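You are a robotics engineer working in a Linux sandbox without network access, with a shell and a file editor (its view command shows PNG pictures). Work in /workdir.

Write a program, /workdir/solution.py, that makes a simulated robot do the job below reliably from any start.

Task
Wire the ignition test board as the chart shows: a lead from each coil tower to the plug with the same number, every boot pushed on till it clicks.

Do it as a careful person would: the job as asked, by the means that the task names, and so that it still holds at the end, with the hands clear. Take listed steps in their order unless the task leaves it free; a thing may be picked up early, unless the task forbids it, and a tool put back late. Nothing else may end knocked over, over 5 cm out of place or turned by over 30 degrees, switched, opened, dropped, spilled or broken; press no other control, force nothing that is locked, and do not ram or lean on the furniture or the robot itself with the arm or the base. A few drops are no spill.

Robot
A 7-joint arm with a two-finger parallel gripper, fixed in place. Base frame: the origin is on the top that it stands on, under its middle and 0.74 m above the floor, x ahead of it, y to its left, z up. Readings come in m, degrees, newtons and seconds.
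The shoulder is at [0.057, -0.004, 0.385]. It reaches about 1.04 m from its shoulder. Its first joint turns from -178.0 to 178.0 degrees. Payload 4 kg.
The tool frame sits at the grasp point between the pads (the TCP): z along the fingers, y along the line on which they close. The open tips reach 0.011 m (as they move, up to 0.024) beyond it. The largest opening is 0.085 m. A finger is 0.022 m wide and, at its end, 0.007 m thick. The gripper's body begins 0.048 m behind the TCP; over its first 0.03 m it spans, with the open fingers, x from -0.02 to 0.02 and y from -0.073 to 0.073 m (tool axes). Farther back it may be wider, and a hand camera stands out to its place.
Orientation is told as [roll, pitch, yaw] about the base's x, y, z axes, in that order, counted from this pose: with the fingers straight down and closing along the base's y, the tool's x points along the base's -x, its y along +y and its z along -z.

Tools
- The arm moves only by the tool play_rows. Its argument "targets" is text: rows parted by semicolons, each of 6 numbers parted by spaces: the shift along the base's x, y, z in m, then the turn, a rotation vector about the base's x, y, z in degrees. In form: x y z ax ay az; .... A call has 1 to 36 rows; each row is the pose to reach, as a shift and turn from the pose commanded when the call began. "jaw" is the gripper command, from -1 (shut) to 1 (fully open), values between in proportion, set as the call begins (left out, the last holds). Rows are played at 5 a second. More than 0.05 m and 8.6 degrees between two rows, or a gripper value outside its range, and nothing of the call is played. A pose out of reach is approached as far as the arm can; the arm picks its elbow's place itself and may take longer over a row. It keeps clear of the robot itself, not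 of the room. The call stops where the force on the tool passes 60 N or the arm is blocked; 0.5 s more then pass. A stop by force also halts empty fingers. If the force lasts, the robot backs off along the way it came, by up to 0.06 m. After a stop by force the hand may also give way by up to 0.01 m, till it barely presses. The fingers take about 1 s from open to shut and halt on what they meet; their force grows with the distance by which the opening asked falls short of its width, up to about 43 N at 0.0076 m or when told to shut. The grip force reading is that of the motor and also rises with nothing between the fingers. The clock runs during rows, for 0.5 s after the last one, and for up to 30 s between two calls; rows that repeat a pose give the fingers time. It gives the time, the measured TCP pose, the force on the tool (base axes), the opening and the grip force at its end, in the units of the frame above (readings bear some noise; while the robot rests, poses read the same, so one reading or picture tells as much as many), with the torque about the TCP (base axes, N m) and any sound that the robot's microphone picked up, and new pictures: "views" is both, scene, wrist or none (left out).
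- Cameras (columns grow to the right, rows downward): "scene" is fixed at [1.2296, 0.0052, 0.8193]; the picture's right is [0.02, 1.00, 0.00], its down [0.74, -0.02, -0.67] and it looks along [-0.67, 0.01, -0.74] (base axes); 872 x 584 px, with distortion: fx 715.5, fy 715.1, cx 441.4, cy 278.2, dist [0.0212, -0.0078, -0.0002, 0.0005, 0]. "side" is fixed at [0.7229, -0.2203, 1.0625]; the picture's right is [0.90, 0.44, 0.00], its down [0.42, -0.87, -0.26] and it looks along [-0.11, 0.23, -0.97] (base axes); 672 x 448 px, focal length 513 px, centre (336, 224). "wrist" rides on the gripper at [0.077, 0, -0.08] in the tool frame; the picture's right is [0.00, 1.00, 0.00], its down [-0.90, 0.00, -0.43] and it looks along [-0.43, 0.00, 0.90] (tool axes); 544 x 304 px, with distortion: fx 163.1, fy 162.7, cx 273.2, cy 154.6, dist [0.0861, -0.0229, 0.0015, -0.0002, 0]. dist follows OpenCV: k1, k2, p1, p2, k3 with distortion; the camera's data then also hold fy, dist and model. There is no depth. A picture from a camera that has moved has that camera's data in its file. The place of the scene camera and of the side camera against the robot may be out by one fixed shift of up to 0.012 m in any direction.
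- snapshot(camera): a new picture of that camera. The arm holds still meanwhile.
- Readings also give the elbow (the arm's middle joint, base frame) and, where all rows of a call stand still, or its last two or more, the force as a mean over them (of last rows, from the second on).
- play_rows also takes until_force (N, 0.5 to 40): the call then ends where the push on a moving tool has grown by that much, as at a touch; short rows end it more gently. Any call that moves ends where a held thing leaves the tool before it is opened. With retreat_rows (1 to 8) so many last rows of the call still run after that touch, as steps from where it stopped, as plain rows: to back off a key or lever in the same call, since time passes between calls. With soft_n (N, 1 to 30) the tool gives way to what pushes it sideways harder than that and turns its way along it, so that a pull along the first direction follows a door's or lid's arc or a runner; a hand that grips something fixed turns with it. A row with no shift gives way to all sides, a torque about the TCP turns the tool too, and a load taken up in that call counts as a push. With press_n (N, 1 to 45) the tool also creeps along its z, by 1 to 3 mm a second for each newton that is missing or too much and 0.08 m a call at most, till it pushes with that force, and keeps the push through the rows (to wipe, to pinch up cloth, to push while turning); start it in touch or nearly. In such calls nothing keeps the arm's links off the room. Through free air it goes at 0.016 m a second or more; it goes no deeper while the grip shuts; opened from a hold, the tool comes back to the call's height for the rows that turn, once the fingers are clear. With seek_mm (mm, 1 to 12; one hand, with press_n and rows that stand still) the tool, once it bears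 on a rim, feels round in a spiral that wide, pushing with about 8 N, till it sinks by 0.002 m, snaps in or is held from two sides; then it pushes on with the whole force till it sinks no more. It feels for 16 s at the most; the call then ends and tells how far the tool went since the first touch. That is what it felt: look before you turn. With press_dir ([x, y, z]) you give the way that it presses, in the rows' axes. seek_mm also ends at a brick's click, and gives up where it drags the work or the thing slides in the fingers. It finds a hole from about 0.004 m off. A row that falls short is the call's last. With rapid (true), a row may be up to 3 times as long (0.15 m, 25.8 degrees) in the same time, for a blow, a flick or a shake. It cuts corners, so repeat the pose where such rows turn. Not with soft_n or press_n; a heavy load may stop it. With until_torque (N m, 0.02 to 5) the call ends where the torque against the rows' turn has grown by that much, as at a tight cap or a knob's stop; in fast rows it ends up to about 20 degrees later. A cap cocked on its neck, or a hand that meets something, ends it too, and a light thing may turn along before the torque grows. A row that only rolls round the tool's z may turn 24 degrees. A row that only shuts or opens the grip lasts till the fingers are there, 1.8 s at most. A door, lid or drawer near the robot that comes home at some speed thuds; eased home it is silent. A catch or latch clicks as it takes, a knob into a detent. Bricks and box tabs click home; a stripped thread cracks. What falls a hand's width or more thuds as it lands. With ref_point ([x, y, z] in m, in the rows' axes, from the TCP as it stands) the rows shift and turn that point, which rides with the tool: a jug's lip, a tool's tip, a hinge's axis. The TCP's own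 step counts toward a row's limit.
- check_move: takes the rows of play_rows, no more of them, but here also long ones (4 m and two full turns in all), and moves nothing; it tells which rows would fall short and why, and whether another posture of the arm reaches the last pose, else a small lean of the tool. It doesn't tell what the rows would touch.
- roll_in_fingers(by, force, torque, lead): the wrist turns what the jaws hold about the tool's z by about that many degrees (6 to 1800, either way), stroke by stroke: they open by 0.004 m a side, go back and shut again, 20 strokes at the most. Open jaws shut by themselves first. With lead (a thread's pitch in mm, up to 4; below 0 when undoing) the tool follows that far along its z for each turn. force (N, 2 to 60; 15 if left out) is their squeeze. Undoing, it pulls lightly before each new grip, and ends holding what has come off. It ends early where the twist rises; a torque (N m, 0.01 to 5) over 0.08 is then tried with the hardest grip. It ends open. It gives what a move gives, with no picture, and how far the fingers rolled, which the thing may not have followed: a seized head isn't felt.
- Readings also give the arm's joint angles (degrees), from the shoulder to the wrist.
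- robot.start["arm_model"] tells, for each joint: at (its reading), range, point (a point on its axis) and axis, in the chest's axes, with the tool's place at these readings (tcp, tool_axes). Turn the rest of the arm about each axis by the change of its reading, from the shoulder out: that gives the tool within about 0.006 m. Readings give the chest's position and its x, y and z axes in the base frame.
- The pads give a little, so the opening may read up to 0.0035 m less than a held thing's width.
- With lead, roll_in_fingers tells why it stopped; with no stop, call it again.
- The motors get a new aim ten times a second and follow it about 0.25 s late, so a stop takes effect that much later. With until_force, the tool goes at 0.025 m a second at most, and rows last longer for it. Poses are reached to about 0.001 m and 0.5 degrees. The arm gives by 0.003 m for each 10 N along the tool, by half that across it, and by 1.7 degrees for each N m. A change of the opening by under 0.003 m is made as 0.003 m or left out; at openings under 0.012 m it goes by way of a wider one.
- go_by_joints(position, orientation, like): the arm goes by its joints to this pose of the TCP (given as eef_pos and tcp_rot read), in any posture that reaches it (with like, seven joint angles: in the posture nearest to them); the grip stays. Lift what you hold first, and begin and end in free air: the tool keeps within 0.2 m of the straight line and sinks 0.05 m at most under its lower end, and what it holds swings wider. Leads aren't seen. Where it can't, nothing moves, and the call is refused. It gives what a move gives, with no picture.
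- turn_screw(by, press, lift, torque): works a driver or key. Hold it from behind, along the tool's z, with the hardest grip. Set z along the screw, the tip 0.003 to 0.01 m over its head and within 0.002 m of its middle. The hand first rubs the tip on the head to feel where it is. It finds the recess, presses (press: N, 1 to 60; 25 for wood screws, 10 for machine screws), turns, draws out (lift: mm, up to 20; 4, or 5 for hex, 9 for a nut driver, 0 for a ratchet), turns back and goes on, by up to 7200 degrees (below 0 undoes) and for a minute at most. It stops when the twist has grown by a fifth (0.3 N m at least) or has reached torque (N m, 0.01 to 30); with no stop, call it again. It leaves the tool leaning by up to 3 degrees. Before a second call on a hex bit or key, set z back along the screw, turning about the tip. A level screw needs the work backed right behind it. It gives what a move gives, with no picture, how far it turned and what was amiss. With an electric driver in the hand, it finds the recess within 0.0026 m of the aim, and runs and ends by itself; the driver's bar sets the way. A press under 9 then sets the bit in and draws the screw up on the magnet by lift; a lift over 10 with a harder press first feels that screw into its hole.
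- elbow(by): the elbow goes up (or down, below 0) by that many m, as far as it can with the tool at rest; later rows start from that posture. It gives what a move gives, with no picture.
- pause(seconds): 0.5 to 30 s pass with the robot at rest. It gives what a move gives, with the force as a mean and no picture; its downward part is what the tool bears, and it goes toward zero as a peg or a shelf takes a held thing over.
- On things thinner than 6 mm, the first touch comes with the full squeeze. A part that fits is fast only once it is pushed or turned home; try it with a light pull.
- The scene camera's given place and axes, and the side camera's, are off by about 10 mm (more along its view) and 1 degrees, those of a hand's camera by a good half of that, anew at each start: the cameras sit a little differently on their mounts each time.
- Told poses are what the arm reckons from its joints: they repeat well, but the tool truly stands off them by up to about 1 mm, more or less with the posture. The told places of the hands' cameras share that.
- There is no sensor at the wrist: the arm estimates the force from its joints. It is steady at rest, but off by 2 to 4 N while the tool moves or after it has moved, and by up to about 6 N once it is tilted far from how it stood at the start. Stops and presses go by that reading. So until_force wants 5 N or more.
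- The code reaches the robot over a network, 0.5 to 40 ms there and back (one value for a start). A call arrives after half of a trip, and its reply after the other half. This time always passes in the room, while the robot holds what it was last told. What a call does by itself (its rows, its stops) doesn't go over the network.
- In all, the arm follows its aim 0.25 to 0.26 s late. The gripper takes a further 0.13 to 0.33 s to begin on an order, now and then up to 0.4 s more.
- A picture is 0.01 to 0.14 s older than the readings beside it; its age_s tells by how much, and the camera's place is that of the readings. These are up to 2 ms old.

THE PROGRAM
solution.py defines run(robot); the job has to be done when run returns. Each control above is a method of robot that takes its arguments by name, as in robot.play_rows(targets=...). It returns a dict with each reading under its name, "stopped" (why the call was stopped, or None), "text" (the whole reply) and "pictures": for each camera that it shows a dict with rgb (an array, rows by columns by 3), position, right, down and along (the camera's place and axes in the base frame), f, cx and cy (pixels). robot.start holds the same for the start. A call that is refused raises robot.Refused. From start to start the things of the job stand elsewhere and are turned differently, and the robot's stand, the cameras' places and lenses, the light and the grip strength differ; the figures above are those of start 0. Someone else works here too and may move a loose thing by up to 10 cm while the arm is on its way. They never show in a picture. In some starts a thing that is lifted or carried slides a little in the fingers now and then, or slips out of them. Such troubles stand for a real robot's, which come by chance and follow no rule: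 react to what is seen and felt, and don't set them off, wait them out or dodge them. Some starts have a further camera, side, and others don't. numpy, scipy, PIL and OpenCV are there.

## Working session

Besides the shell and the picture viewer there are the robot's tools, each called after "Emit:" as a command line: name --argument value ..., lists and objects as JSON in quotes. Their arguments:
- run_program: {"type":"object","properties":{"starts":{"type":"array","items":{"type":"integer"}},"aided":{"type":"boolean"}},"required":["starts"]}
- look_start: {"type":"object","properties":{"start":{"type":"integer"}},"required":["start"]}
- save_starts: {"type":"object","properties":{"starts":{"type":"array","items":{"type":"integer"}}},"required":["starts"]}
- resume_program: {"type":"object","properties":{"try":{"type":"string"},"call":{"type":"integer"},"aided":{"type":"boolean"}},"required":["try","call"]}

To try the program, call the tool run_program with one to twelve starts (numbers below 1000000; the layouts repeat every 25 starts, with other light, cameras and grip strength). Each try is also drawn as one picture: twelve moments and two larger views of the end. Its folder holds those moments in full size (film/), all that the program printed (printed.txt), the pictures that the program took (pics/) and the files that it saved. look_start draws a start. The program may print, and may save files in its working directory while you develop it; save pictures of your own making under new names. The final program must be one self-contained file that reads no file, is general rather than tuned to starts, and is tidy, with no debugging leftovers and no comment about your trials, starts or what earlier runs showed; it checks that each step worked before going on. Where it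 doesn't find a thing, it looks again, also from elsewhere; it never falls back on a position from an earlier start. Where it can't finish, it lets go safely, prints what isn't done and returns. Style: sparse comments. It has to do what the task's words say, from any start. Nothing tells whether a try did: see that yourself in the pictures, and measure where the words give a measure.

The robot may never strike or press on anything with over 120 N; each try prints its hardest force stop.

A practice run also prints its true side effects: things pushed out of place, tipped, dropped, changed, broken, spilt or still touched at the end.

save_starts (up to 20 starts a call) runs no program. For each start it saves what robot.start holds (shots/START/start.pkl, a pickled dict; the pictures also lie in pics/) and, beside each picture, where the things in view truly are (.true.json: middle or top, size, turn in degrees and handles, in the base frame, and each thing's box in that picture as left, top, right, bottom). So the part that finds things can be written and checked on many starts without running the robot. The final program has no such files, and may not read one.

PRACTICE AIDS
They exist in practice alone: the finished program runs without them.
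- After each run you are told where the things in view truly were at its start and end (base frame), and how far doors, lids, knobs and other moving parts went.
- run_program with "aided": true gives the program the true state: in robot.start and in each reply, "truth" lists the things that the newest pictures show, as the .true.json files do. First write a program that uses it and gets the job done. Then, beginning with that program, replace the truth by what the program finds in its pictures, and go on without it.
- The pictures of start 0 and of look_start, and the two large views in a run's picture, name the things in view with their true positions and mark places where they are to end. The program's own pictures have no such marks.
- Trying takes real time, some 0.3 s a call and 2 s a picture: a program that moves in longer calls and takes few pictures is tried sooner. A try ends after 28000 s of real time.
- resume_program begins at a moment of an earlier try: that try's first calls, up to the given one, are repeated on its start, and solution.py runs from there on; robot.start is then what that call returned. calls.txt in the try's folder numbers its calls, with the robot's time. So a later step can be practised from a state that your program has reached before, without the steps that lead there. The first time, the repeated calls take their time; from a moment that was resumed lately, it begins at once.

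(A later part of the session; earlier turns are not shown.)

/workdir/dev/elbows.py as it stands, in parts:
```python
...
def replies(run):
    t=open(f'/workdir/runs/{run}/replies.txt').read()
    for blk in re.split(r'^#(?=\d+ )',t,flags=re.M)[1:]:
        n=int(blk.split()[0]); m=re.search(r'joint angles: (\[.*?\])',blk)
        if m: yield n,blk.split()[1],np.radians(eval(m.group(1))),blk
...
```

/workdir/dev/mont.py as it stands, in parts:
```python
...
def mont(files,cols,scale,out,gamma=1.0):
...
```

View /workdir/runs/035_start24/film.png

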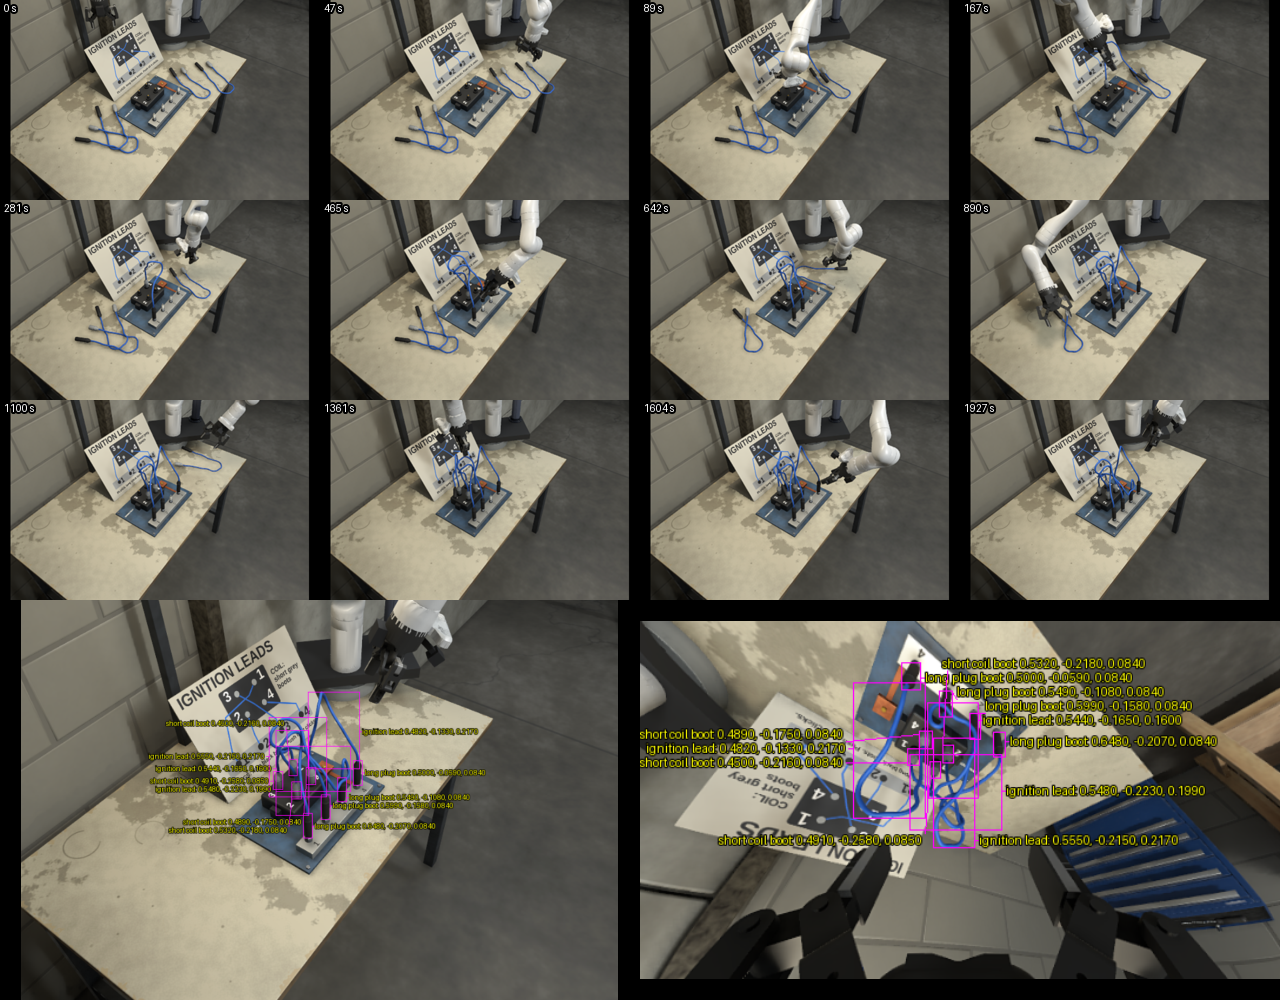

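```bash
cd /workdir && head -40 runs/035_start24/calls.txt; ls runs/035_start24/pics | head -8; ls runs/035_start24/pics | wc -l; cat runs/035_start24/pics/$(ls runs/035_start24/pics | grep json | sed -n 30p); ls runs/035_start24/film; cat dev/mont.py; cat dev/hooks.py; sed -n 1,242p src/2_arm.py | grep -n "class Arm" 
```

```text
1 1.2 s play_rows
2 1.2 s snapshot
3 3.1 s play_rows
4 4.8 s go_by_joints
5 5.9 s play_rows
6 7.3 s go_by_joints
7 8.8 s play_rows
8 8.8 s snapshot
9 11.1 s play_rows
10 13.2 s play_rows
11 13.2 s snapshot
12 15.5 s play_rows
13 17.4 s play_rows
14 18.9 s go_by_joints
15 18.9 s snapshot
16 21.2 s play_rows
17 21.2 s snapshot
18 23.9 s play_rows
19 23.9 s snapshot
20 27.5 s play_rows
21 27.5 s snapshot
22 29.4 s play_rows
23 29.4 s snapshot
24 31.4 s play_rows
25 31.4 s snapshot
26 34.5 s play_rows
27 34.5 s snapshot
28 36.3 s play_rows
29 36.3 s snapshot
30 38.1 s play_rows
31 38.1 s snapshot
32 41.4 s play_rows
33 41.4 s snapshot
34 44.1 s play_rows
35 45.4 s go_by_joints
36 46.7 s go_by_joints
37 47.8 s play_rows
38 47.9 s snapshot
39 49.5 s play_rows
40 49.5 s snapshot
000_scene.json
000_scene.png
000_side.json
000_side.png
000_wrist.json
000_wrist.png
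002_scene.json
002_scene.png
452
{"position": [0.4146, 0.0009, 0.2112], "right": [0.8859, -0.0699, -0.4586], "down": [0.0505, -0.9681, 0.2452], "along": [-0.4612, -0.2404, -0.8542], "f": 163.1, "cx": 273.2, "cy": 154.6, "fy": 162.7, "dist": [0.0861, -0.0229, 0.0015, -0.0002, 0], "model": "radial", "age_s": 0.026}00_0s.png
01_47s.png
02_89s.png
03_167s.png
04_281s.png
05_465s.png
06_642s.png
07_890s.png
08_1100s.png
09_1361s.png
10_1604s.png
11_1927s.png
import sys,cv2,numpy as np
def mont(files,cols,scale,out,gamma=1.0):
    ims=[cv2.imread(f) if isinstance(f,str) else np.ascontiguousarray(f[...,::-1]) for f in files]
    h=max(i.shape[0] for i in ims); w=max(i.shape[1] for i in ims)
    o=[]
    for f,i in zip(files,ims):
        s=min(h/i.shape[0],w/i.shape[1])*scale
        i=cv2.resize(i,None,fx=s,fy=s,interpolation=cv2.INTER_CUBIC if s>1 else cv2.INTER_AREA)
        c=np.zeros((int(h*scale)+2,int(w*scale)+2,3),'uint8'); c[:i.shape[0],:i.shape[1]]=i
        if gamma!=1: c=(255*(c/255.)**gamma).astype('uint8')
        if isinstance(f,str): cv2.putText(c,f.split('/')[-1][:-4],(3,14),0,0.45,(0,255,255),1)
        o.append(c)
    while len(o)%cols: o.append(o[0]*0)
    cv2.imwrite(out,np.vstack([np.hstack(o[i:i+cols]) for i in range(0,len(o),cols)]))
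if __name__=='__main__': mont(sys.argv[3:],int(sys.argv[1]),float(sys.argv[2]),'/workdir/view/a.png')
import pickle, time, sys, traceback
np.set_printoptions(precision=2,suppress=True,linewidth=200)
LOG=open('log.txt','w'); CAP=3200
def say(*a): print(*a,file=LOG,flush=True)
class Proxy:
    def __init__(s,r): s.r=r; s.start=r.start; s.Refused=r.Refused; s.n=0; s.last=None; s.clock=0; s.log=open('replies.txt','w'); s.joints=0
    def __getattr__(s,name):
        f=getattr(s.r,name)
        def g(**k):
            s.n+=1; s.joints+=name=='go_by_joints'
            try: out=f(**k)
            except s.Refused as e: say('REFUSED',s.n,name,str(e)[:150]); raise
            s.last=out; s.clock=out.get('clock',s.clock)
            for p in out.get('pictures',{}).values(): p['truth']=out.get('truth')
            kk={a:(b if a!='targets' else len(b.split(';'))) for a,b in k.items()} if name!='go_by_joints' else ''
            s.log.write(f"#{s.n} {name} {kk}\n{out['text']}\n"); s.log.flush()
            heard=[l[7:] for l in out['text'].splitlines() if l.startswith('heard')]
            heard+=[l for l in out['text'].splitlines() if 'leant' in l]
            short=[l[l.find('(row')+5:][:45] for l in out['text'].splitlines() if 'out of reach' in l]
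            F=np.array(out.get('contact_force',[0,0,0]))
            if 'seek_mm' in k and heard==['snap']: return out
            if out.get('stopped') or heard or short or norm(F)>12:
                say(f'   ! #{s.n}',name[:4],'seek' if 'seek_mm' in k else f"uf{k['until_force']:.0f}" if 'until_force' in k else '',str(out.get('stopped') or '').replace('stopped in ','').replace('the force on the tool','F')[:48],*heard,*short,cm(np.array(out['eef_pos'])),F.round().astype(int),out.get('grip_width'))
            return out
        return g
T0=time.time(); LOOKS=[0]
def boot_rec(b): return (b.kind,b.mouth,b.axis,b.quality)
def world_rec(w):
    return dict(board=w.board.pose,shoulder=w.shoulder,chart=w.chart and w.chart.pose,loose=[boot_rec(b) for b in w.loose],seated={k:boot_rec(b) for k,b in w.seated.items()},cloud=w.cloud.copy())
def cm(p): return '['+' '.join(str(int(x)) for x in np.round((JOB.world.board.to_local(p) if JOB.world else p)*100))+']'
def ang(v): return int(np.degrees(np.arctan2(*(v@JOB.world.board.R)[1::-1])))
def stamp(): return f'#{PROXY.n} t{PROXY.clock:.0f}'
_update=World.update
def update(w,sights,*a):
    before=world_rec(w); r=_update(w,sights,*a); LOOKS[0]+=1
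    pickle.dump(dict(before=before,after=world_rec(w),pics=[s.picture for s in sights],error=JOB.error,q=JOB.arm.q,call=PROXY.n,seats=JOB.seats),open(f'look{LOOKS[0]:02d}.pkl','wb'))
    say(f' L{LOOKS[0]} {stamp()} n{len(sights)}:',' '.join(f"{b.kind[0]}{cm(b.middle)}{b.quality*10:.0f}{'S' if w.partner.get(b) in w.seated.values() else 'P' if b in w.partner else ''}" for b in w.loose))
    return r
World.update=update
_init=Job.__init__
def init(s,robot):
    global JOB,PROXY; JOB=s; s.world=None; PROXY=Proxy(robot); pickle.dump(robot.start,open('start.pkl','wb')); _init(s,PROXY)
Job.__init__=init
def wrap(owner,name,before=None,after=None):
    f=getattr(owner,name) if owner else globals()[name]
    def g(*a,**k):
        if before: before(*a)
        r=f(*a,**k)
        if after: after(r,*a)
        return r
    if owner: setattr(owner,name,g)
    else: globals()[name]=g
def spy(tag,grip=None,**extra):
    arm=JOB.arm; r=PROXY.play_rows(targets='0 0 0 0 0 0',views='both'); T=[x for x in r.get('truth') or [] if 'boot' in x['name']]
    rec=dict(tag=tag,p=arm.position,R=arm.R,w=arm.opening,pics=r['pictures'],truth=r.get('truth'),error=JOB.error,board=JOB.world.board.pose,call=PROXY.n,**extra)
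    if grip and T:
        rec['grip']=(grip.kind,grip.mouth,grip.axis,grip.bend)
        mid=arm.position+arm.R@(grip.mouth-BOOT_LENGTH[grip.kind]/2*grip.axis); t=min(T,key=lambda x:norm(x['centre']-mid))
        a=arm.R@grip.axis; y=arm.R[:,1]; n=np.cross(y,a); n*=np.sign(n@arm.R[:,2]); d=(t['centre']-mid)*1e3
        say(f"   spy #{PROXY.n} in hand {d@a:.0f} {d@y:.0f} {d@n:.0f} tilt {t['tilt']}")
    pickle.dump(rec,open(f'spy{PROXY.n:04d}.pkl','wb'))
def cap(s):
    if PROXY.clock>CAP: raise Unfinished('time cap')
def planned(name):
    def after(p,w,kin,b,*a):
        line=f'  {name} {b.kind[0]}{cm(b.middle)} {p.cost:.1f}'
        if p.grasp:
            P,R=kin.forward(p.way)[:2]; line+=f' at {cm(p.grasp.position)}'
            if p.choice:
                c=p.choice; line+=f' ({c.cost:.1f}) h{ang(-R[-1][:,2])} dip{np.degrees(np.arcsin(-R[-1][2,2])):.0f}'
                line+=f' s{ang(c.grip.hanging(R[-1]))} spot{cm(c.spot)} fl{c.grip.flopping(R).sum()/2:.1f}' if c.spot is not None else f' mid{cm(P[24])}'
            else: line+=f' mid{cm(P[24])} to{cm(P[-1])} way{ang(P[-1]-P[-4])}'
        say(line)
    wrap(None,name,None,after)
for n in ('plan_fitting','plan_fetch','plan_drag','plan_shift'): planned(n)
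wrap(Job,'next_step',cap)
wrap(Job,'start_lead',lambda s,n:say(f'START {n} {stamp()} sb{s.setbacks} mv{s.moves}'))
wrap(Job,'finish_lead',lambda s,f,k:say(f'FINISH {k[0]} {k[1]} {stamp()} sb{s.setbacks} mv{s.moves}'))
wrap(Job,'take',None,lambda r,s,*a:r or say(f'  take FAILED {stamp()} w{s.arm.opening}'))
wrap(Job,'put_back',lambda s,*a:(say(f'  put_back {stamp()} w{s.arm.opening} at {cm(s.arm.position)}'),spy('put_back')))
wrap(Job,'push_on',lambda s,g,*a:spy('hover',g),lambda r,s,g,*a:r or (say(f'  push FAILED {stamp()}'),spy('failed',g)))
wrap(Job,'carry',None,lambda r,s,p,kind,*a:r and kind=='cable' and spy('laid'))
wrap(Arm,'run',None,lambda r,s,w,way,*a:r or say(f'  run FAILED {stamp()} {cm(s.kin.forward(way[0])[0])}->{cm(s.kin.forward(way[-1])[0])} w{s.opening}'))
wrap(Job,'get_free',lambda s,*a:(say(f'  GET FREE {stamp()} {s.way_out is not None} {cm(s.arm.position)}'),spy('snag')),lambda r,s,*a:say(f'  freed {stamp()} {cm(s.arm.position)}'))
wrap(Boot,'looks_off',None,lambda r,b,s:r and say(f'  looks off {b.kind}{cm(b.middle)} {b.evidence(s):.2f} {stamp()}'))
wrap(None,'free_way',None,lambda r,w,arm,g:r[0]>4 and np.isfinite(r[0]) and say(f'  way cost {r[0]:.1f} {cm(arm.position)}->{cm(arm.kin.forward(g)[0])} {stamp()}'))
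wrap(None,'read_numbers',None,lambda r,*a:say('numbers',r[0],f'{r[1]:.2f}'))
wrap(None,'find_chart',None,lambda r,*a:say('chart',cm(r[0].origin),f'{r[1]:.2f}'))
_main=run
def run(robot):
    try: _main(robot)
    except Exception: say(traceback.format_exc()); print(traceback.format_exc()[-300:])
    say('END',stamp(),f'real {time.time()-T0:.0f} cpu {time.process_time():.0f} joints {PROXY.joints}',' '.join(f'{k[0]}{n}' for k,n in sorted(JOB.world.seated)))
138:class Arm:
```

```bash
cd /workdir && sed -n '/^class Arm/,$p' src/2_arm.py
```

```text
class Arm:
    """Moves the robot, keeps track of the commanded pose, and counts the clicks and what may have loosened a boot."""

    def __init__(self, robot):
        self.robot = robot
        self.kin = Kinematics(robot.start)
        self.clicks = self.jolts = 0
        self.note(robot.start)

    def note(self, reply):
        self.position = np.array(reply["eef_pos"])
        self.R = Rotation.from_euler("xyz", reply["tcp_rot"], degrees=True).as_matrix() @ TOOL_DOWN
        self.aim = self.position, self.R
        self.q = np.radians(reply["joint angles"])
        self.force = np.array(reply["contact_force"])
        self.opening = reply["grip_width"]
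        self.stopped = bool(reply.get("stopped"))
        heard = " ".join(line for line in reply["text"].splitlines() if line.startswith("heard"))
        self.clicks += "snap" in heard or "click" in heard
        self.jolts += "pop" in heard

    def play(self, positions, axes, **options):
        """Plays the poses as rows; False where the arm was stopped or fell short."""
        for first in range(0, len(positions), 36):
            p, R = positions[first:first + 36], axes[first:first + 36]
            rows = np.hstack([p - self.aim[0], np.degrees(rotvec_of(R @ self.aim[1].T))])
            targets = ";".join(" ".join(f"{v:.5f}" for v in row) for row in rows)
            try:
                reply = self.robot.play_rows(targets=targets, **options)
            except self.robot.Refused:
                return False
            self.note(reply)
            pressing = "press_n" in options
            self.jolts += not pressing and (self.stopped or norm(self.force) > 14)
            if self.stopped or "out of reach" in reply["text"]:
                return False
            if norm(self.force) > 10 and not pressing:
                self.aim = p[-1], R[-1]
        return True

    def move(self, position, R=None, step=0.03, angle=6.0, **options):
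        return self.play(*straight([self.aim, (position, self.aim[1] if R is None else R)], step, angle), **options)

    def stand(self, rows, **options):
        self.play(np.tile(self.aim[0], (rows, 1)), np.tile(self.aim[1], (rows, 1, 1)), **options)

    def set_opening(self, opening):
        self.stand(6, jaw=float(np.clip(2 * opening / FULL_OPENING - 1, -1, 1)))

    def take_posture(self, goal):
        """Goes by the joints to a posture with about the present tool pose, in steps that keep the tool near it."""
        position, R = self.kin.forward(goal)[:2]
        angles = Rotation.from_matrix(R @ TOOL_DOWN).as_euler("xyz", degrees=True)
        for q in np.linspace(self.q, goal, 2 + int(np.abs(goal - self.q).max() / 0.4))[1:]:
            like = np.degrees(self.kin.follow(q, position, R)[0])
            try:
                self.note(self.robot.go_by_joints(position=position.tolist(), orientation=angles.tolist(),
                                                  like=like.tolist()))
            except self.robot.Refused:
                return False
            if self.stopped:
                return False
        return True

    def astray(self, world, q, planned):
        """Whether the elbow has drifted far from its planned place, or toward something."""
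        room, wanted = world.link_room(self.kin, np.array([q, planned]))
        return np.abs(q - planned).max() > 0.3 or room < min(wanted - 0.01, 0.05)

    def follow(self, world, way, step=0.03, angle=6.0, **options):
        """Follows a line of postures; True if to its end, and the part of it that was covered."""
        fine = np.concatenate([np.linspace(a, b, 8, endpoint=False) for a, b in zip(way, way[1:])] + [way[-1:]])
        positions, axes = self.kin.forward(fine)[:2]
        effort = np.maximum(norm(np.diff(positions, axis=0)) / step,
                            np.degrees(norm(rotvec_of(axes[1:] @ transposed(axes[:-1])))) / angle)
        effort = np.r_[0, np.cumsum(effort)] / 0.85
        marks = np.searchsorted(effort, np.linspace(0, effort[-1], int(effort[-1]) + 2) - 1e-9)
        way, positions, axes = fine[marks], positions[marks], axes[marks]
        done, last, jolts = 0, len(way) - 1, self.jolts
        while done < last:
            part, q = [], self.q
            for i in np.array_split(np.arange(done + 1, last + 1), (last - done) // 15 + 1)[0]:
                part.append(i)
                q = self.kin.follow(q, positions[i], axes[i])[0]
                if self.astray(world, q, way[i]):
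                    break
            moved = self.play(*straight([self.aim, *zip(positions[part], axes[part])], 0.048, 8.4), **options)
            miss = norm(positions[part] - self.position) + 0.2 * norm(rotvec_of(axes[part] @ self.R.T))
            done = part[-1] if moved else part[miss.argmin()]
            if self.jolts > jolts or miss.min() > 0.06:
                return False, way[:done + 1]
            if (not moved or self.astray(world, self.q, way[done])) and not self.take_posture(way[done]):
                if self.stopped or not moved or world.link_room(self.kin, self.q) < 0.015:
                    return False, way[:done + 1]
        return True, way

    def run(self, world, way, step=0.03, angle=6.0, **options):
        """Follows a line of postures, and goes back to its beginning where it cannot get through."""
        through, covered = self.follow(world, way, step, angle, **options)
        if not through:
            self.follow(world, covered[::-1])
        return through

    def snapshot(self, camera):
        return self.robot.snapshot(camera=camera)["pictures"][camera]
```

```bash
cd /workdir && cat > dev/takes.py <<'EOF'
import sys,json,glob,numpy as np
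def calls(run):
    out=[];t0=0
    for l in open(f'runs/{run}/calls.txt'):
        p=l.split()
        if len(p)<4 or not p[0].isdigit(): continue
        out.append((int(p[0]),float(p[1]),float(p[1])-t0,p[3])); t0=float(p[1])
    return out
def takes(run):
    C=calls(run); T=[]
    for i,c in enumerate(C[:-4]):
        if c[3]=='snapshot' and all(x[3]=='play_rows' for x in C[i+1:i+5]) and 1.6<=C[i+3][2]<=1.85 and 1.3<=C[i+2][2]<=1.9 and C[i+1][2]<2.6:
            j=i+1
            while j<len(C) and C[j][3]!='snapshot': j+=1
            T.append((c[0],c[1],C[i+1:j]))
    return T
if __name__=='__main__':
    for run in sys.argv[1:]:
        T=takes(run); print(run,len(T))
        for n,t,seq in T: print(f'  #{n} t{t:.0f}',' '.join(('j' if x[3][0]=='g' else f'{x[2]:.1f}') for x in seq))
EOF
python3 dev/takes.py 035_start22 034_start144; grep -n -E "FAILED|put_back|GET FREE|START|FINISH|plan_|  !" runs/034_start144/log.txt | cut -c1-130 | head -70
```

```text
035_start22 0
034_start144 0
5:START 4 #39 t56 sb0 mv0
7:  plan_fitting g[-22 5 1] 1.0 at [-22 4 3] (0.5) h57 dip45 s162 spot[-22 4 0] fl0.0
9:FINISH black 4 #99 t199 sb0 mv0
11:  plan_fitting b[-17 4 3] 0.4 at [-16 2 4] (0.2) h-122 dip52 mid[-3 -5 17]
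13:START 3 #142 t296 sb0 mv0
15:  plan_fitting g[-35 -14 1] 1.8 at [-35 -15 3] (1.4) h33 dip52 s138 spot[-25 5 0] fl0.0
17:FINISH black 3 #198 t432 sb0 mv0
19:  plan_fitting b[-21 5 3] 0.5 at [-20 4 4] (0.3) h-122 dip45 mid[-7 -6 19]
20:   ! #219 play uf14 row 5: the held thing left the tool; the command [-20 4 12] [ 0  2 -2] 0.0
21:  put_back #219 t472 w0.0 at [-20 4 12]
24:FINISH black 3 #251 t525 sb1 mv0
26:  plan_fitting b[-22 7 3] 0.5 at [-22 6 4] (0.3) h-122 dip52 mid[-7 -6 18]
28:START 2 #296 t627 sb0 mv0
31:  plan_fetch g[24 0 1] 3.7 at [19 -20 3] mid[4 2 55] to[-45 -7 4] way-167
33:START 2 #383 t783 sb0 mv1
35:  plan_fitting g[-24 -6 1] 3.2 at [-24 -6 3] (2.3) h-110 dip25 s155 spot[-23 6 0] fl0.1
37:FINISH black 2 #429 t926 sb0 mv0
39:  plan_fitting b[-4 6 4] 2.8 at [-4 7 7] (2.3) h-110 dip52 mid[-1 -5 37]
40:   ! #460 play uf7 row 3: F changed by as much as was asked; the co [-6 -20 29] [-3  3 -3] 0.0299
41:  run FAILED #461 t1027 [-7 -22 22]->[-6 -20 30] w0.0304
42:  GET FREE #461 t1027 True [-7 -22 22]
43:   ! #464 play uf7 row 4: F changed by as much as was asked; the co [-4 -13 18] [-1  1 -2] 0.0304
47:START 1 #497 t1096 sb0 mv0
50:  plan_fetch g[40 -1 1] 5.2 at [37 -24 2] mid[2 -9 63] to[-18 -19 4] way-57
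53:START 1 #571 t1236 sb0 mv1
55:  plan_fitting g[-35 -1 1] 10.6 at [-34 -2 3] (5.8) h21 dip45 s114 spot[-21 5 0] fl0.0
57:FINISH black 1 #623 t1378 sb0 mv0
59:  plan_fitting b[-16 3 3] 0.8 at [-15 3 4] (0.5) h-158 dip15 mid[-24 -5 17]
```

```bash
cd /workdir && python3 - <<'EOF'
import cv2,glob,numpy as np,sys
sys.path.insert(0,'dev')
from mont import mont
ims=[]
for s in (20,21,22,23,24):
    fs=sorted(glob.glob(f'runs/035_start{s}/film/*.png'))
    for f in (fs[0],fs[-1]):
        i=cv2.imread(f); i=cv2.resize(i,(640,int(640*i.shape[0]/i.shape[1]))); cv2.putText(i,f'{s} {f.split("/")[-1][:-4]}',(4,18),0,.6,(0,255,255),2); ims.append(i[...,::-1])
print(ims[0].shape)
mont(ims[:8],2,1.0,'view/a.png')
EOF
```

```text
(400, 640, 3)
```

View /workdir/view/a.png

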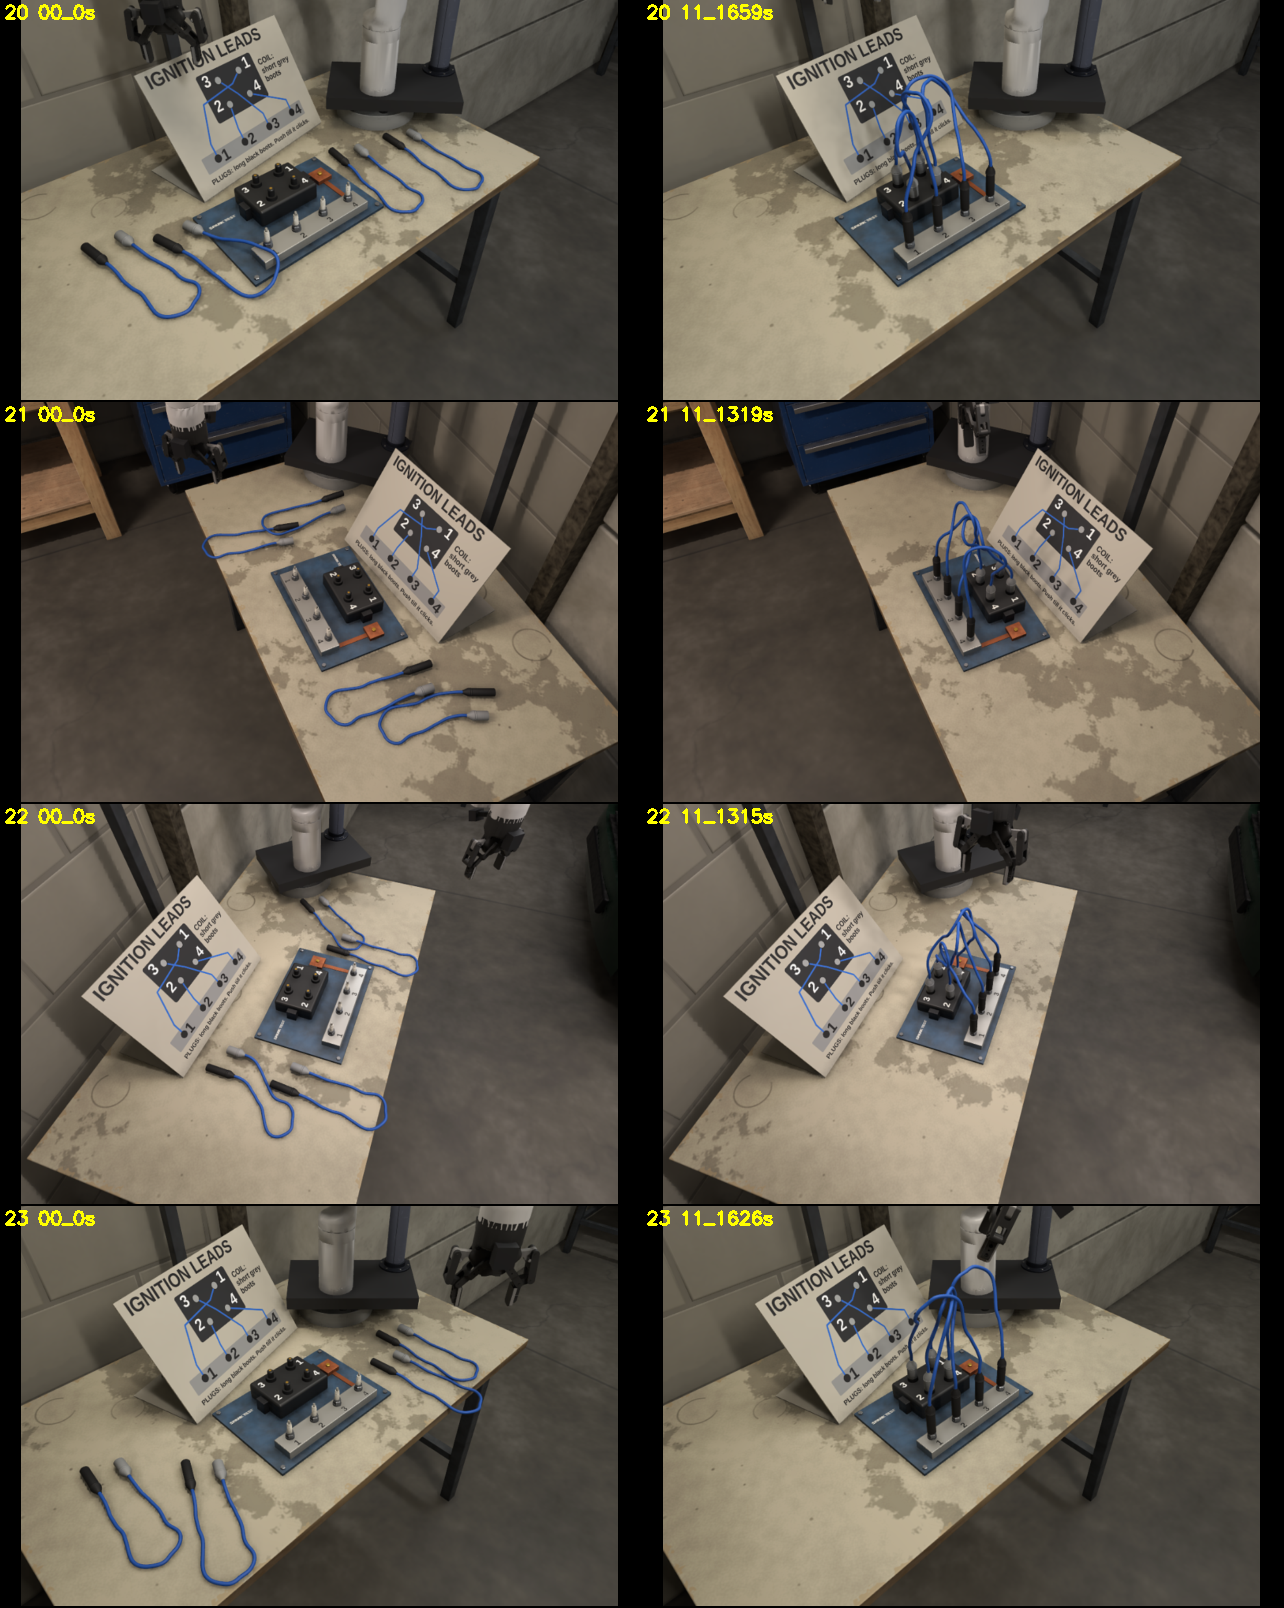

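```bash
cd /workdir && cmp solution.py runs/035_start24/solution.py && echo same; grep -n -B4 -A12 "'jaw': -1" runs/034_start144/replies.txt | grep "#" | head -5; grep "^#" runs/034_start144/replies.txt | sed -n 50,85p | cut -c1-110 > /tmp/a.txt; sed -n 50,85p runs/034_start144/calls.txt | awk '{printf "%.1f\n",$2-p; p=$2}' | paste - /tmp/a.txt
```

```text
same
468:#54 play_rows {'targets': 6, 'jaw': -1.0}
1201:#120 play_rows {'targets': 6, 'jaw': -1.0}
1608:#160 play_rows {'targets': 6, 'jaw': -1.0}
2242:#218 play_rows {'targets': 6, 'jaw': -1.0}
2721:#269 play_rows {'targets': 6, 'jaw': -1.0}
81.8	#50 play_rows {'targets': 7}
0.0	#51 snapshot {'camera': 'wrist'}
1.3	#52 play_rows {'targets': 3}
1.4	#53 play_rows {'targets': 4, 'until_force': 12}
2.5	#54 play_rows {'targets': 6, 'jaw': -1.0}
1.5	#55 play_rows {'targets': 5}
2.0	#56 play_rows {'targets': 7}
0.7	#57 play_rows {'targets': 1}
1.5	#58 go_by_joints 
3.0	#59 play_rows {'targets': 12}
1.6	#60 go_by_joints 
0.7	#61 play_rows {'targets': 1}
1.7	#62 go_by_joints 
0.7	#63 play_rows {'targets': 1}
1.4	#64 go_by_joints 
1.8	#65 go_by_joints 
0.7	#66 play_rows {'targets': 1}
1.5	#67 go_by_joints 
2.0	#68 go_by_joints 
0.7	#69 play_rows {'targets': 1}
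1.4	#70 go_by_joints 
2.1	#71 go_by_joints 
0.8	#72 play_rows {'targets': 1}
1.5	#73 go_by_joints 
1.9	#74 go_by_joints 
1.0	#75 play_rows {'targets': 2}
1.6	#76 go_by_joints 
2.4	#77 play_rows {'targets': 9}
2.1	#78 play_rows {'targets': 8}
0.7	#79 play_rows {'targets': 1, 'views': 'both'}
1.0	#80 play_rows {'targets': 1}
1.5	#81 play_rows {'targets': 5, 'until_force': 12}
4.4	#82 play_rows {'targets': 3, 'press_n': 26, 'press_dir': [0, 0, -1], 'seek_mm': 7}
0.7	#83 play_rows {'targets': 1}
2.1	#84 play_rows {'targets': 6, 'jaw': -0.22352941176470587}
3.2	#85 play_rows {'targets': 13, 'until_force': 7.0}
```

```bash
cd /workdir && cat > dev/takes.py <<'EOF'
import sys,json,glob,re,os,numpy as np
def calls(run):
    out=[];t0=0
    for l in open(f'runs/{run}/calls.txt'):
        p=l.split()
        if len(p)<4 or not p[0].isdigit(): continue
        out.append((int(p[0]),float(p[1]),round(float(p[1])-t0,1),p[3])); t0=float(p[1])
    return out
def takes(run):
    C=calls(run); T=[]
    for i,c in enumerate(C[:-4]):
        if c[3]=='snapshot' and all(x[3]=='play_rows' for x in C[i+1:i+5]) and 1.9<=C[i+3][2]<=2.9 and .7<=C[i+2][2]<=1.9 and C[i+1][2]<1.9 and C[i+4][2]<1.8:
            j=i+1
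            while j<len(C) and C[j][3]!='snapshot': j+=1
            T.append((c[0],c[1],C[i+1:j]))
    return T
if __name__=='__main__':
    for run in sys.argv[1:]:
        T=takes(run); extra=''
        if os.path.exists(f'runs/{run}/replies.txt'):
            true=[int(m)-3 for m in re.findall(r"#(\d+) play_rows \{'targets': 6, 'jaw': -1.0",open(f'runs/{run}/replies.txt').read())]
            extra=f'true {len(true)} missed {sorted(set(true)-{t[0] for t in T})} false {sorted({t[0] for t in T}-set(true))}'
        print(run,len(T),extra,' '.join(f'#{n}/{len(s)}' for n,t,s in T) if not extra else '')
EOF
python3 dev/takes.py $(ls runs | grep ^034_) $(ls runs | grep ^035_)
```

```text
034_start128 7 true 12 missed [107, 253, 454, 524, 567, 623, 672] false [516, 559] 
034_start133 5 true 10 missed [106, 218, 400, 467, 585] false [] 
034_start135 6 true 11 missed [116, 229, 428, 629, 700] false [] 
034_start137 5 true 9 missed [112, 231, 405, 510] false [] 
034_start141 6 true 12 missed [102, 255, 417, 482, 599, 721] false [] 
034_start144 5 true 11 missed [117, 215, 266, 344, 444, 586, 636] false [585] 
034_start151 5 true 11 missed [112, 156, 213, 389, 568, 629] false [] 
034_start152 4 true 13 missed [109, 192, 268, 517, 590, 652, 729, 803, 869] false [] 
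034_start156 6 true 10 missed [102, 205, 382, 608] false [] 
034_start157 5 true 11 missed [99, 224, 305, 411, 574, 636] false [] 
034_start158 6 true 11 missed [107, 210, 432, 491, 598] false [] 
034_start177 6 true 12 missed [97, 260, 321, 525, 589, 758] false [] 
035_start20 6  #64/22 #241/24 #435/21 #494/20 #617/15 #665/35
035_start204 4  #47/22 #139/20 #339/18 #512/20
035_start209 6  #51/38 #188/18 #320/19 #372/19 #517/18 #565/21
035_start21 5  #55/27 #153/21 #288/16 #455/18 #503/18
035_start211 6  #54/31 #161/16 #318/13 #359/19 #470/15 #509/19
035_start213 5  #105/22 #202/30 #364/15 #413/20 #553/15
035_start217 6  #53/22 #149/26 #286/17 #330/16 #450/18 #497/26
035_start218 6  #49/24 #139/28 #325/19 #376/16 #484/17 #543/25
035_start22 6  #52/17 #146/21 #266/14 #307/21 #422/22 #476/17
035_start226 8  #61/18 #156/21 #274/15 #342/16 #386/18 #506/18 #561/12 #606/28
035_start23 7  #177/20 #227/35 #370/15 #431/15 #487/19 #601/20 #663/21
035_start24 6  #52/16 #137/17 #250/22 #296/16 #453/20 #500/23
```

```bash
cd /workdir && cat > dev/takes.py <<'EOF'
import sys,json,glob,re,os,numpy as np,cv2
def calls(run):
    out=[];t0=0
    for l in open(f'runs/{run}/calls.txt'):
        p=l.split()
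        if len(p)<4 or not p[0].isdigit(): continue
        out.append((int(p[0]),float(p[1]),round(float(p[1])-t0,1),p[3])); t0=float(p[1])
    return out
def wrists(run):
    C={c[0]:c for c in calls(run)}
    fs={int(os.path.basename(f).split('_')[0]):f for f in glob.glob(f'runs/{run}/pics/*_wrist.png')}
    return {n:fs[n] for n in sorted(fs) if n in C and C[n][3]=='snapshot'}
def takes(run):
    W=wrists(run); G=np.array([cv2.GaussianBlur(cv2.imread(f,0),(0,0),1) for f in W.values()]).astype(float)
    hi=np.percentile(G,80,axis=0); mask=(hi<60); mask[:170]=0; mask[255:]=0
    mask=cv2.erode(mask.astype('uint8'),np.ones((3,3)))>0
    score=(G[:,mask]>hi[mask]+14).mean(1)
    return [(n,s) for n,s in zip(W,score) if s>0.25],np.sort(score)[::-1]
if __name__=='__main__':
    for run in sys.argv[1:]:
        T,sc=takes(run); extra=''
        if os.path.exists(f'runs/{run}/replies.txt'):
            true=[int(m)-3 for m in re.findall(r"#(\d+) play_rows \{'targets': 6, 'jaw': -1.0",open(f'runs/{run}/replies.txt').read())]
            extra=f'true {len(true)} missed {sorted(set(true)-{t[0] for t in T})} false {sorted({t[0] for t in T}-set(true))}'
        print(run,len(T),extra or [t[0] for t in T],sc[max(len(T)-1,0):len(T)+1].round(2))
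EOF
ls runs/035_start24/pics | sed -n 1,30p | tr '\n' ' '; echo; python3 dev/takes.py $(ls runs | grep ^034_) $(ls runs | grep ^035_)
```

```text
000_scene.json 000_scene.png 000_side.json 000_side.png 000_wrist.json 000_wrist.png 002_scene.json 002_scene.png 009_wrist.json 009_wrist.png 013_wrist.json 013_wrist.png 018_wrist.json 018_wrist.png 020_wrist.json 020_wrist.png 022_wrist.json 022_wrist.png 025_wrist.json 025_wrist.png 027_wrist.json 027_wrist.png 029_wrist.json 029_wrist.png 032_wrist.json 032_wrist.png 034_wrist.json 034_wrist.png 036_wrist.json 036_wrist.png 
034_start128 6 true 12 missed [53, 107, 159, 199, 253, 324, 379, 454, 524, 567, 623, 672] false [250, 294, 369, 426, 504, 585] [0.37 0.01]
034_start133 6 true 10 missed [53, 106, 156, 218, 302, 346, 400, 467, 585] false [79, 131, 141, 203, 256] [0.66 0.14]
034_start135 4 true 11 missed [66, 116, 160, 229, 324, 373, 428, 506, 629, 700] false [366, 482, 532] [0.27 0.23]
034_start137 3 true 9 missed [60, 112, 161, 231, 299, 350, 405, 455, 510] false [86, 139, 270] [0.31 0.2 ]
034_start141 5 true 12 missed [47, 102, 158, 204, 255, 323, 417, 482, 539, 599, 721] false [69, 412, 465, 533] [0.53 0.09]
034_start144 6 true 11 missed [51, 117, 157, 215, 266, 344, 395, 444, 534, 586, 636] false [99, 206, 260, 495, 514, 655] [0.36 0.16]
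034_start151 5 true 11 missed [52, 112, 156, 213, 281, 328, 389, 491, 568, 629] false [138, 202, 542, 621] [0.41 0.24]
034_start152 5 true 13 missed [50, 109, 154, 192, 268, 397, 446, 517, 590, 652, 729, 803, 869] false [73, 142, 184, 336, 642] [0.31 0.18]
034_start156 2 true 10 missed [55, 102, 156, 205, 278, 322, 382, 470, 533, 608] false [250, 437] [0.57 0.07]
034_start157 3 true 11 missed [53, 99, 153, 224, 305, 352, 411, 471, 515, 574, 636] false [242, 262, 459] [0.32 0.07]
034_start158 5 true 11 missed [54, 107, 149, 210, 274, 326, 378, 432, 491, 540, 598] false [82, 141, 247, 315, 486] [0.36 0.01]
034_start177 4 true 12 missed [54, 97, 150, 202, 260, 321, 396, 525, 589, 639, 758] false [78, 192, 237] [0.58 0.21]
035_start20 3 [223, 415, 605] [0.31 0.16]
035_start204 1 [566] [0.73 0.2 ]
035_start209 2 [162, 421] [0.4  0.18]
035_start21 2 [136, 254] [0.3  0.13]
035_start211 1 [458] [0.46 0.24]
035_start213 4 [192, 308, 539, 657] [0.49 0.08]
035_start217 2 [131, 330] [0.34 0.13]
035_start218 2 [306, 598] [0.47 0.11]
035_start22 4 [131, 178, 353, 402] [0.34 0.25]
035_start226 2 [561, 643] [0.27 0.12]
035_start23 3 [211, 348, 417] [0.29 0.23]
035_start24 1 [242] [0.43 0.24]
```

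```bash
cd /workdir && python3 - <<'EOF'
s=open('dev/takes.py').read()
a=s.index('def wrists'); b=s.index('def takes')
s=s[:a]+'''def wrists(run):
    S=[c[0] for c in calls(run) if c[3]=='snapshot']; by={}
    for f in glob.glob(f'runs/{run}/pics/*.png'): by.setdefault(int(os.path.basename(f).split('_')[0]),[]).append(f)
    fs=[by[n][0] for n in sorted(by) if n and len(by[n])==1]
    assert len(fs)==len(S),(len(fs),len(S))
    return {n:f for n,f in zip(S,fs) if 'wrist' in f}
'''+s[b:]
open('dev/takes.py','w').write(s)
EOF
python3 dev/takes.py $(ls runs | grep ^034_) $(ls runs | grep ^035_)
```

```text
034_start128 13 true 12 missed [454, 524, 567, 623, 672] false [363, 446, 516, 559, 615, 664] [0.25 0.24]
034_start133 12 true 10 missed [] false [243, 286] [0.28 0.09]
034_start135 13 true 11 missed [] false [258, 484] [0.28 0.24]
034_start137 13 true 9 missed [] false [27, 289, 292, 334] [0.29 0.22]
034_start141 12 true 12 missed [599] false [664] [0.51 0.18]
034_start144 13 true 11 missed [586, 636] false [340, 585, 616, 635] [0.26 0.25]
034_start151 11 true 11 missed [] false [] [0.26 0.21]
034_start152 14 true 13 missed [] false [386] [0.31 0.22]
034_start156 9 true 10 missed [608] false [] [0.35 0.24]
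034_start157 11 true 11 missed [636] false [205] [0.27 0.24]
034_start158 11 true 11 missed [] false [] [0.38 0.19]
034_start177 12 true 12 missed [260] false [548] [0.27 0.16]
035_start20 11 [64, 146, 188, 241, 367, 435, 494, 549, 617, 665, 735] [0.31 0.21]
035_start204 11 [47, 97, 139, 189, 210, 293, 339, 397, 466, 512, 566] [0.26 0.11]
035_start209 13 [51, 115, 132, 188, 243, 274, 320, 372, 426, 517, 565, 626, 692] [0.27 0.15]
035_start21 10 [55, 110, 153, 216, 288, 339, 384, 455, 503, 547] [0.3  0.14]
035_start211 11 [54, 115, 141, 161, 211, 318, 407, 470, 509, 534, 561] [0.28 0.22]
035_start213 13 [105, 160, 202, 266, 364, 413, 484, 553, 598, 662, 743, 780, 801] [0.3  0.19]
035_start217 12 [53, 105, 149, 205, 221, 286, 330, 380, 441, 450, 497, 569] [0.29 0.18]
035_start218 9 [49, 100, 139, 264, 325, 376, 417, 484, 543] [0.48 0.23]
035_start22 12 [52, 105, 146, 193, 227, 266, 307, 353, 422, 476, 508, 528] [0.25 0.18]
035_start226 14 [61, 114, 156, 205, 342, 386, 430, 506, 561, 586, 606, 683, 746, 811] [0.28 0.24]
035_start23 15 [50, 115, 177, 227, 304, 328, 370, 431, 487, 535, 601, 663, 701, 714, 735] [0.28 0.17]
035_start24 12 [52, 93, 137, 185, 204, 250, 335, 453, 500, 639, 746, 806] [0.3  0.25]
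```

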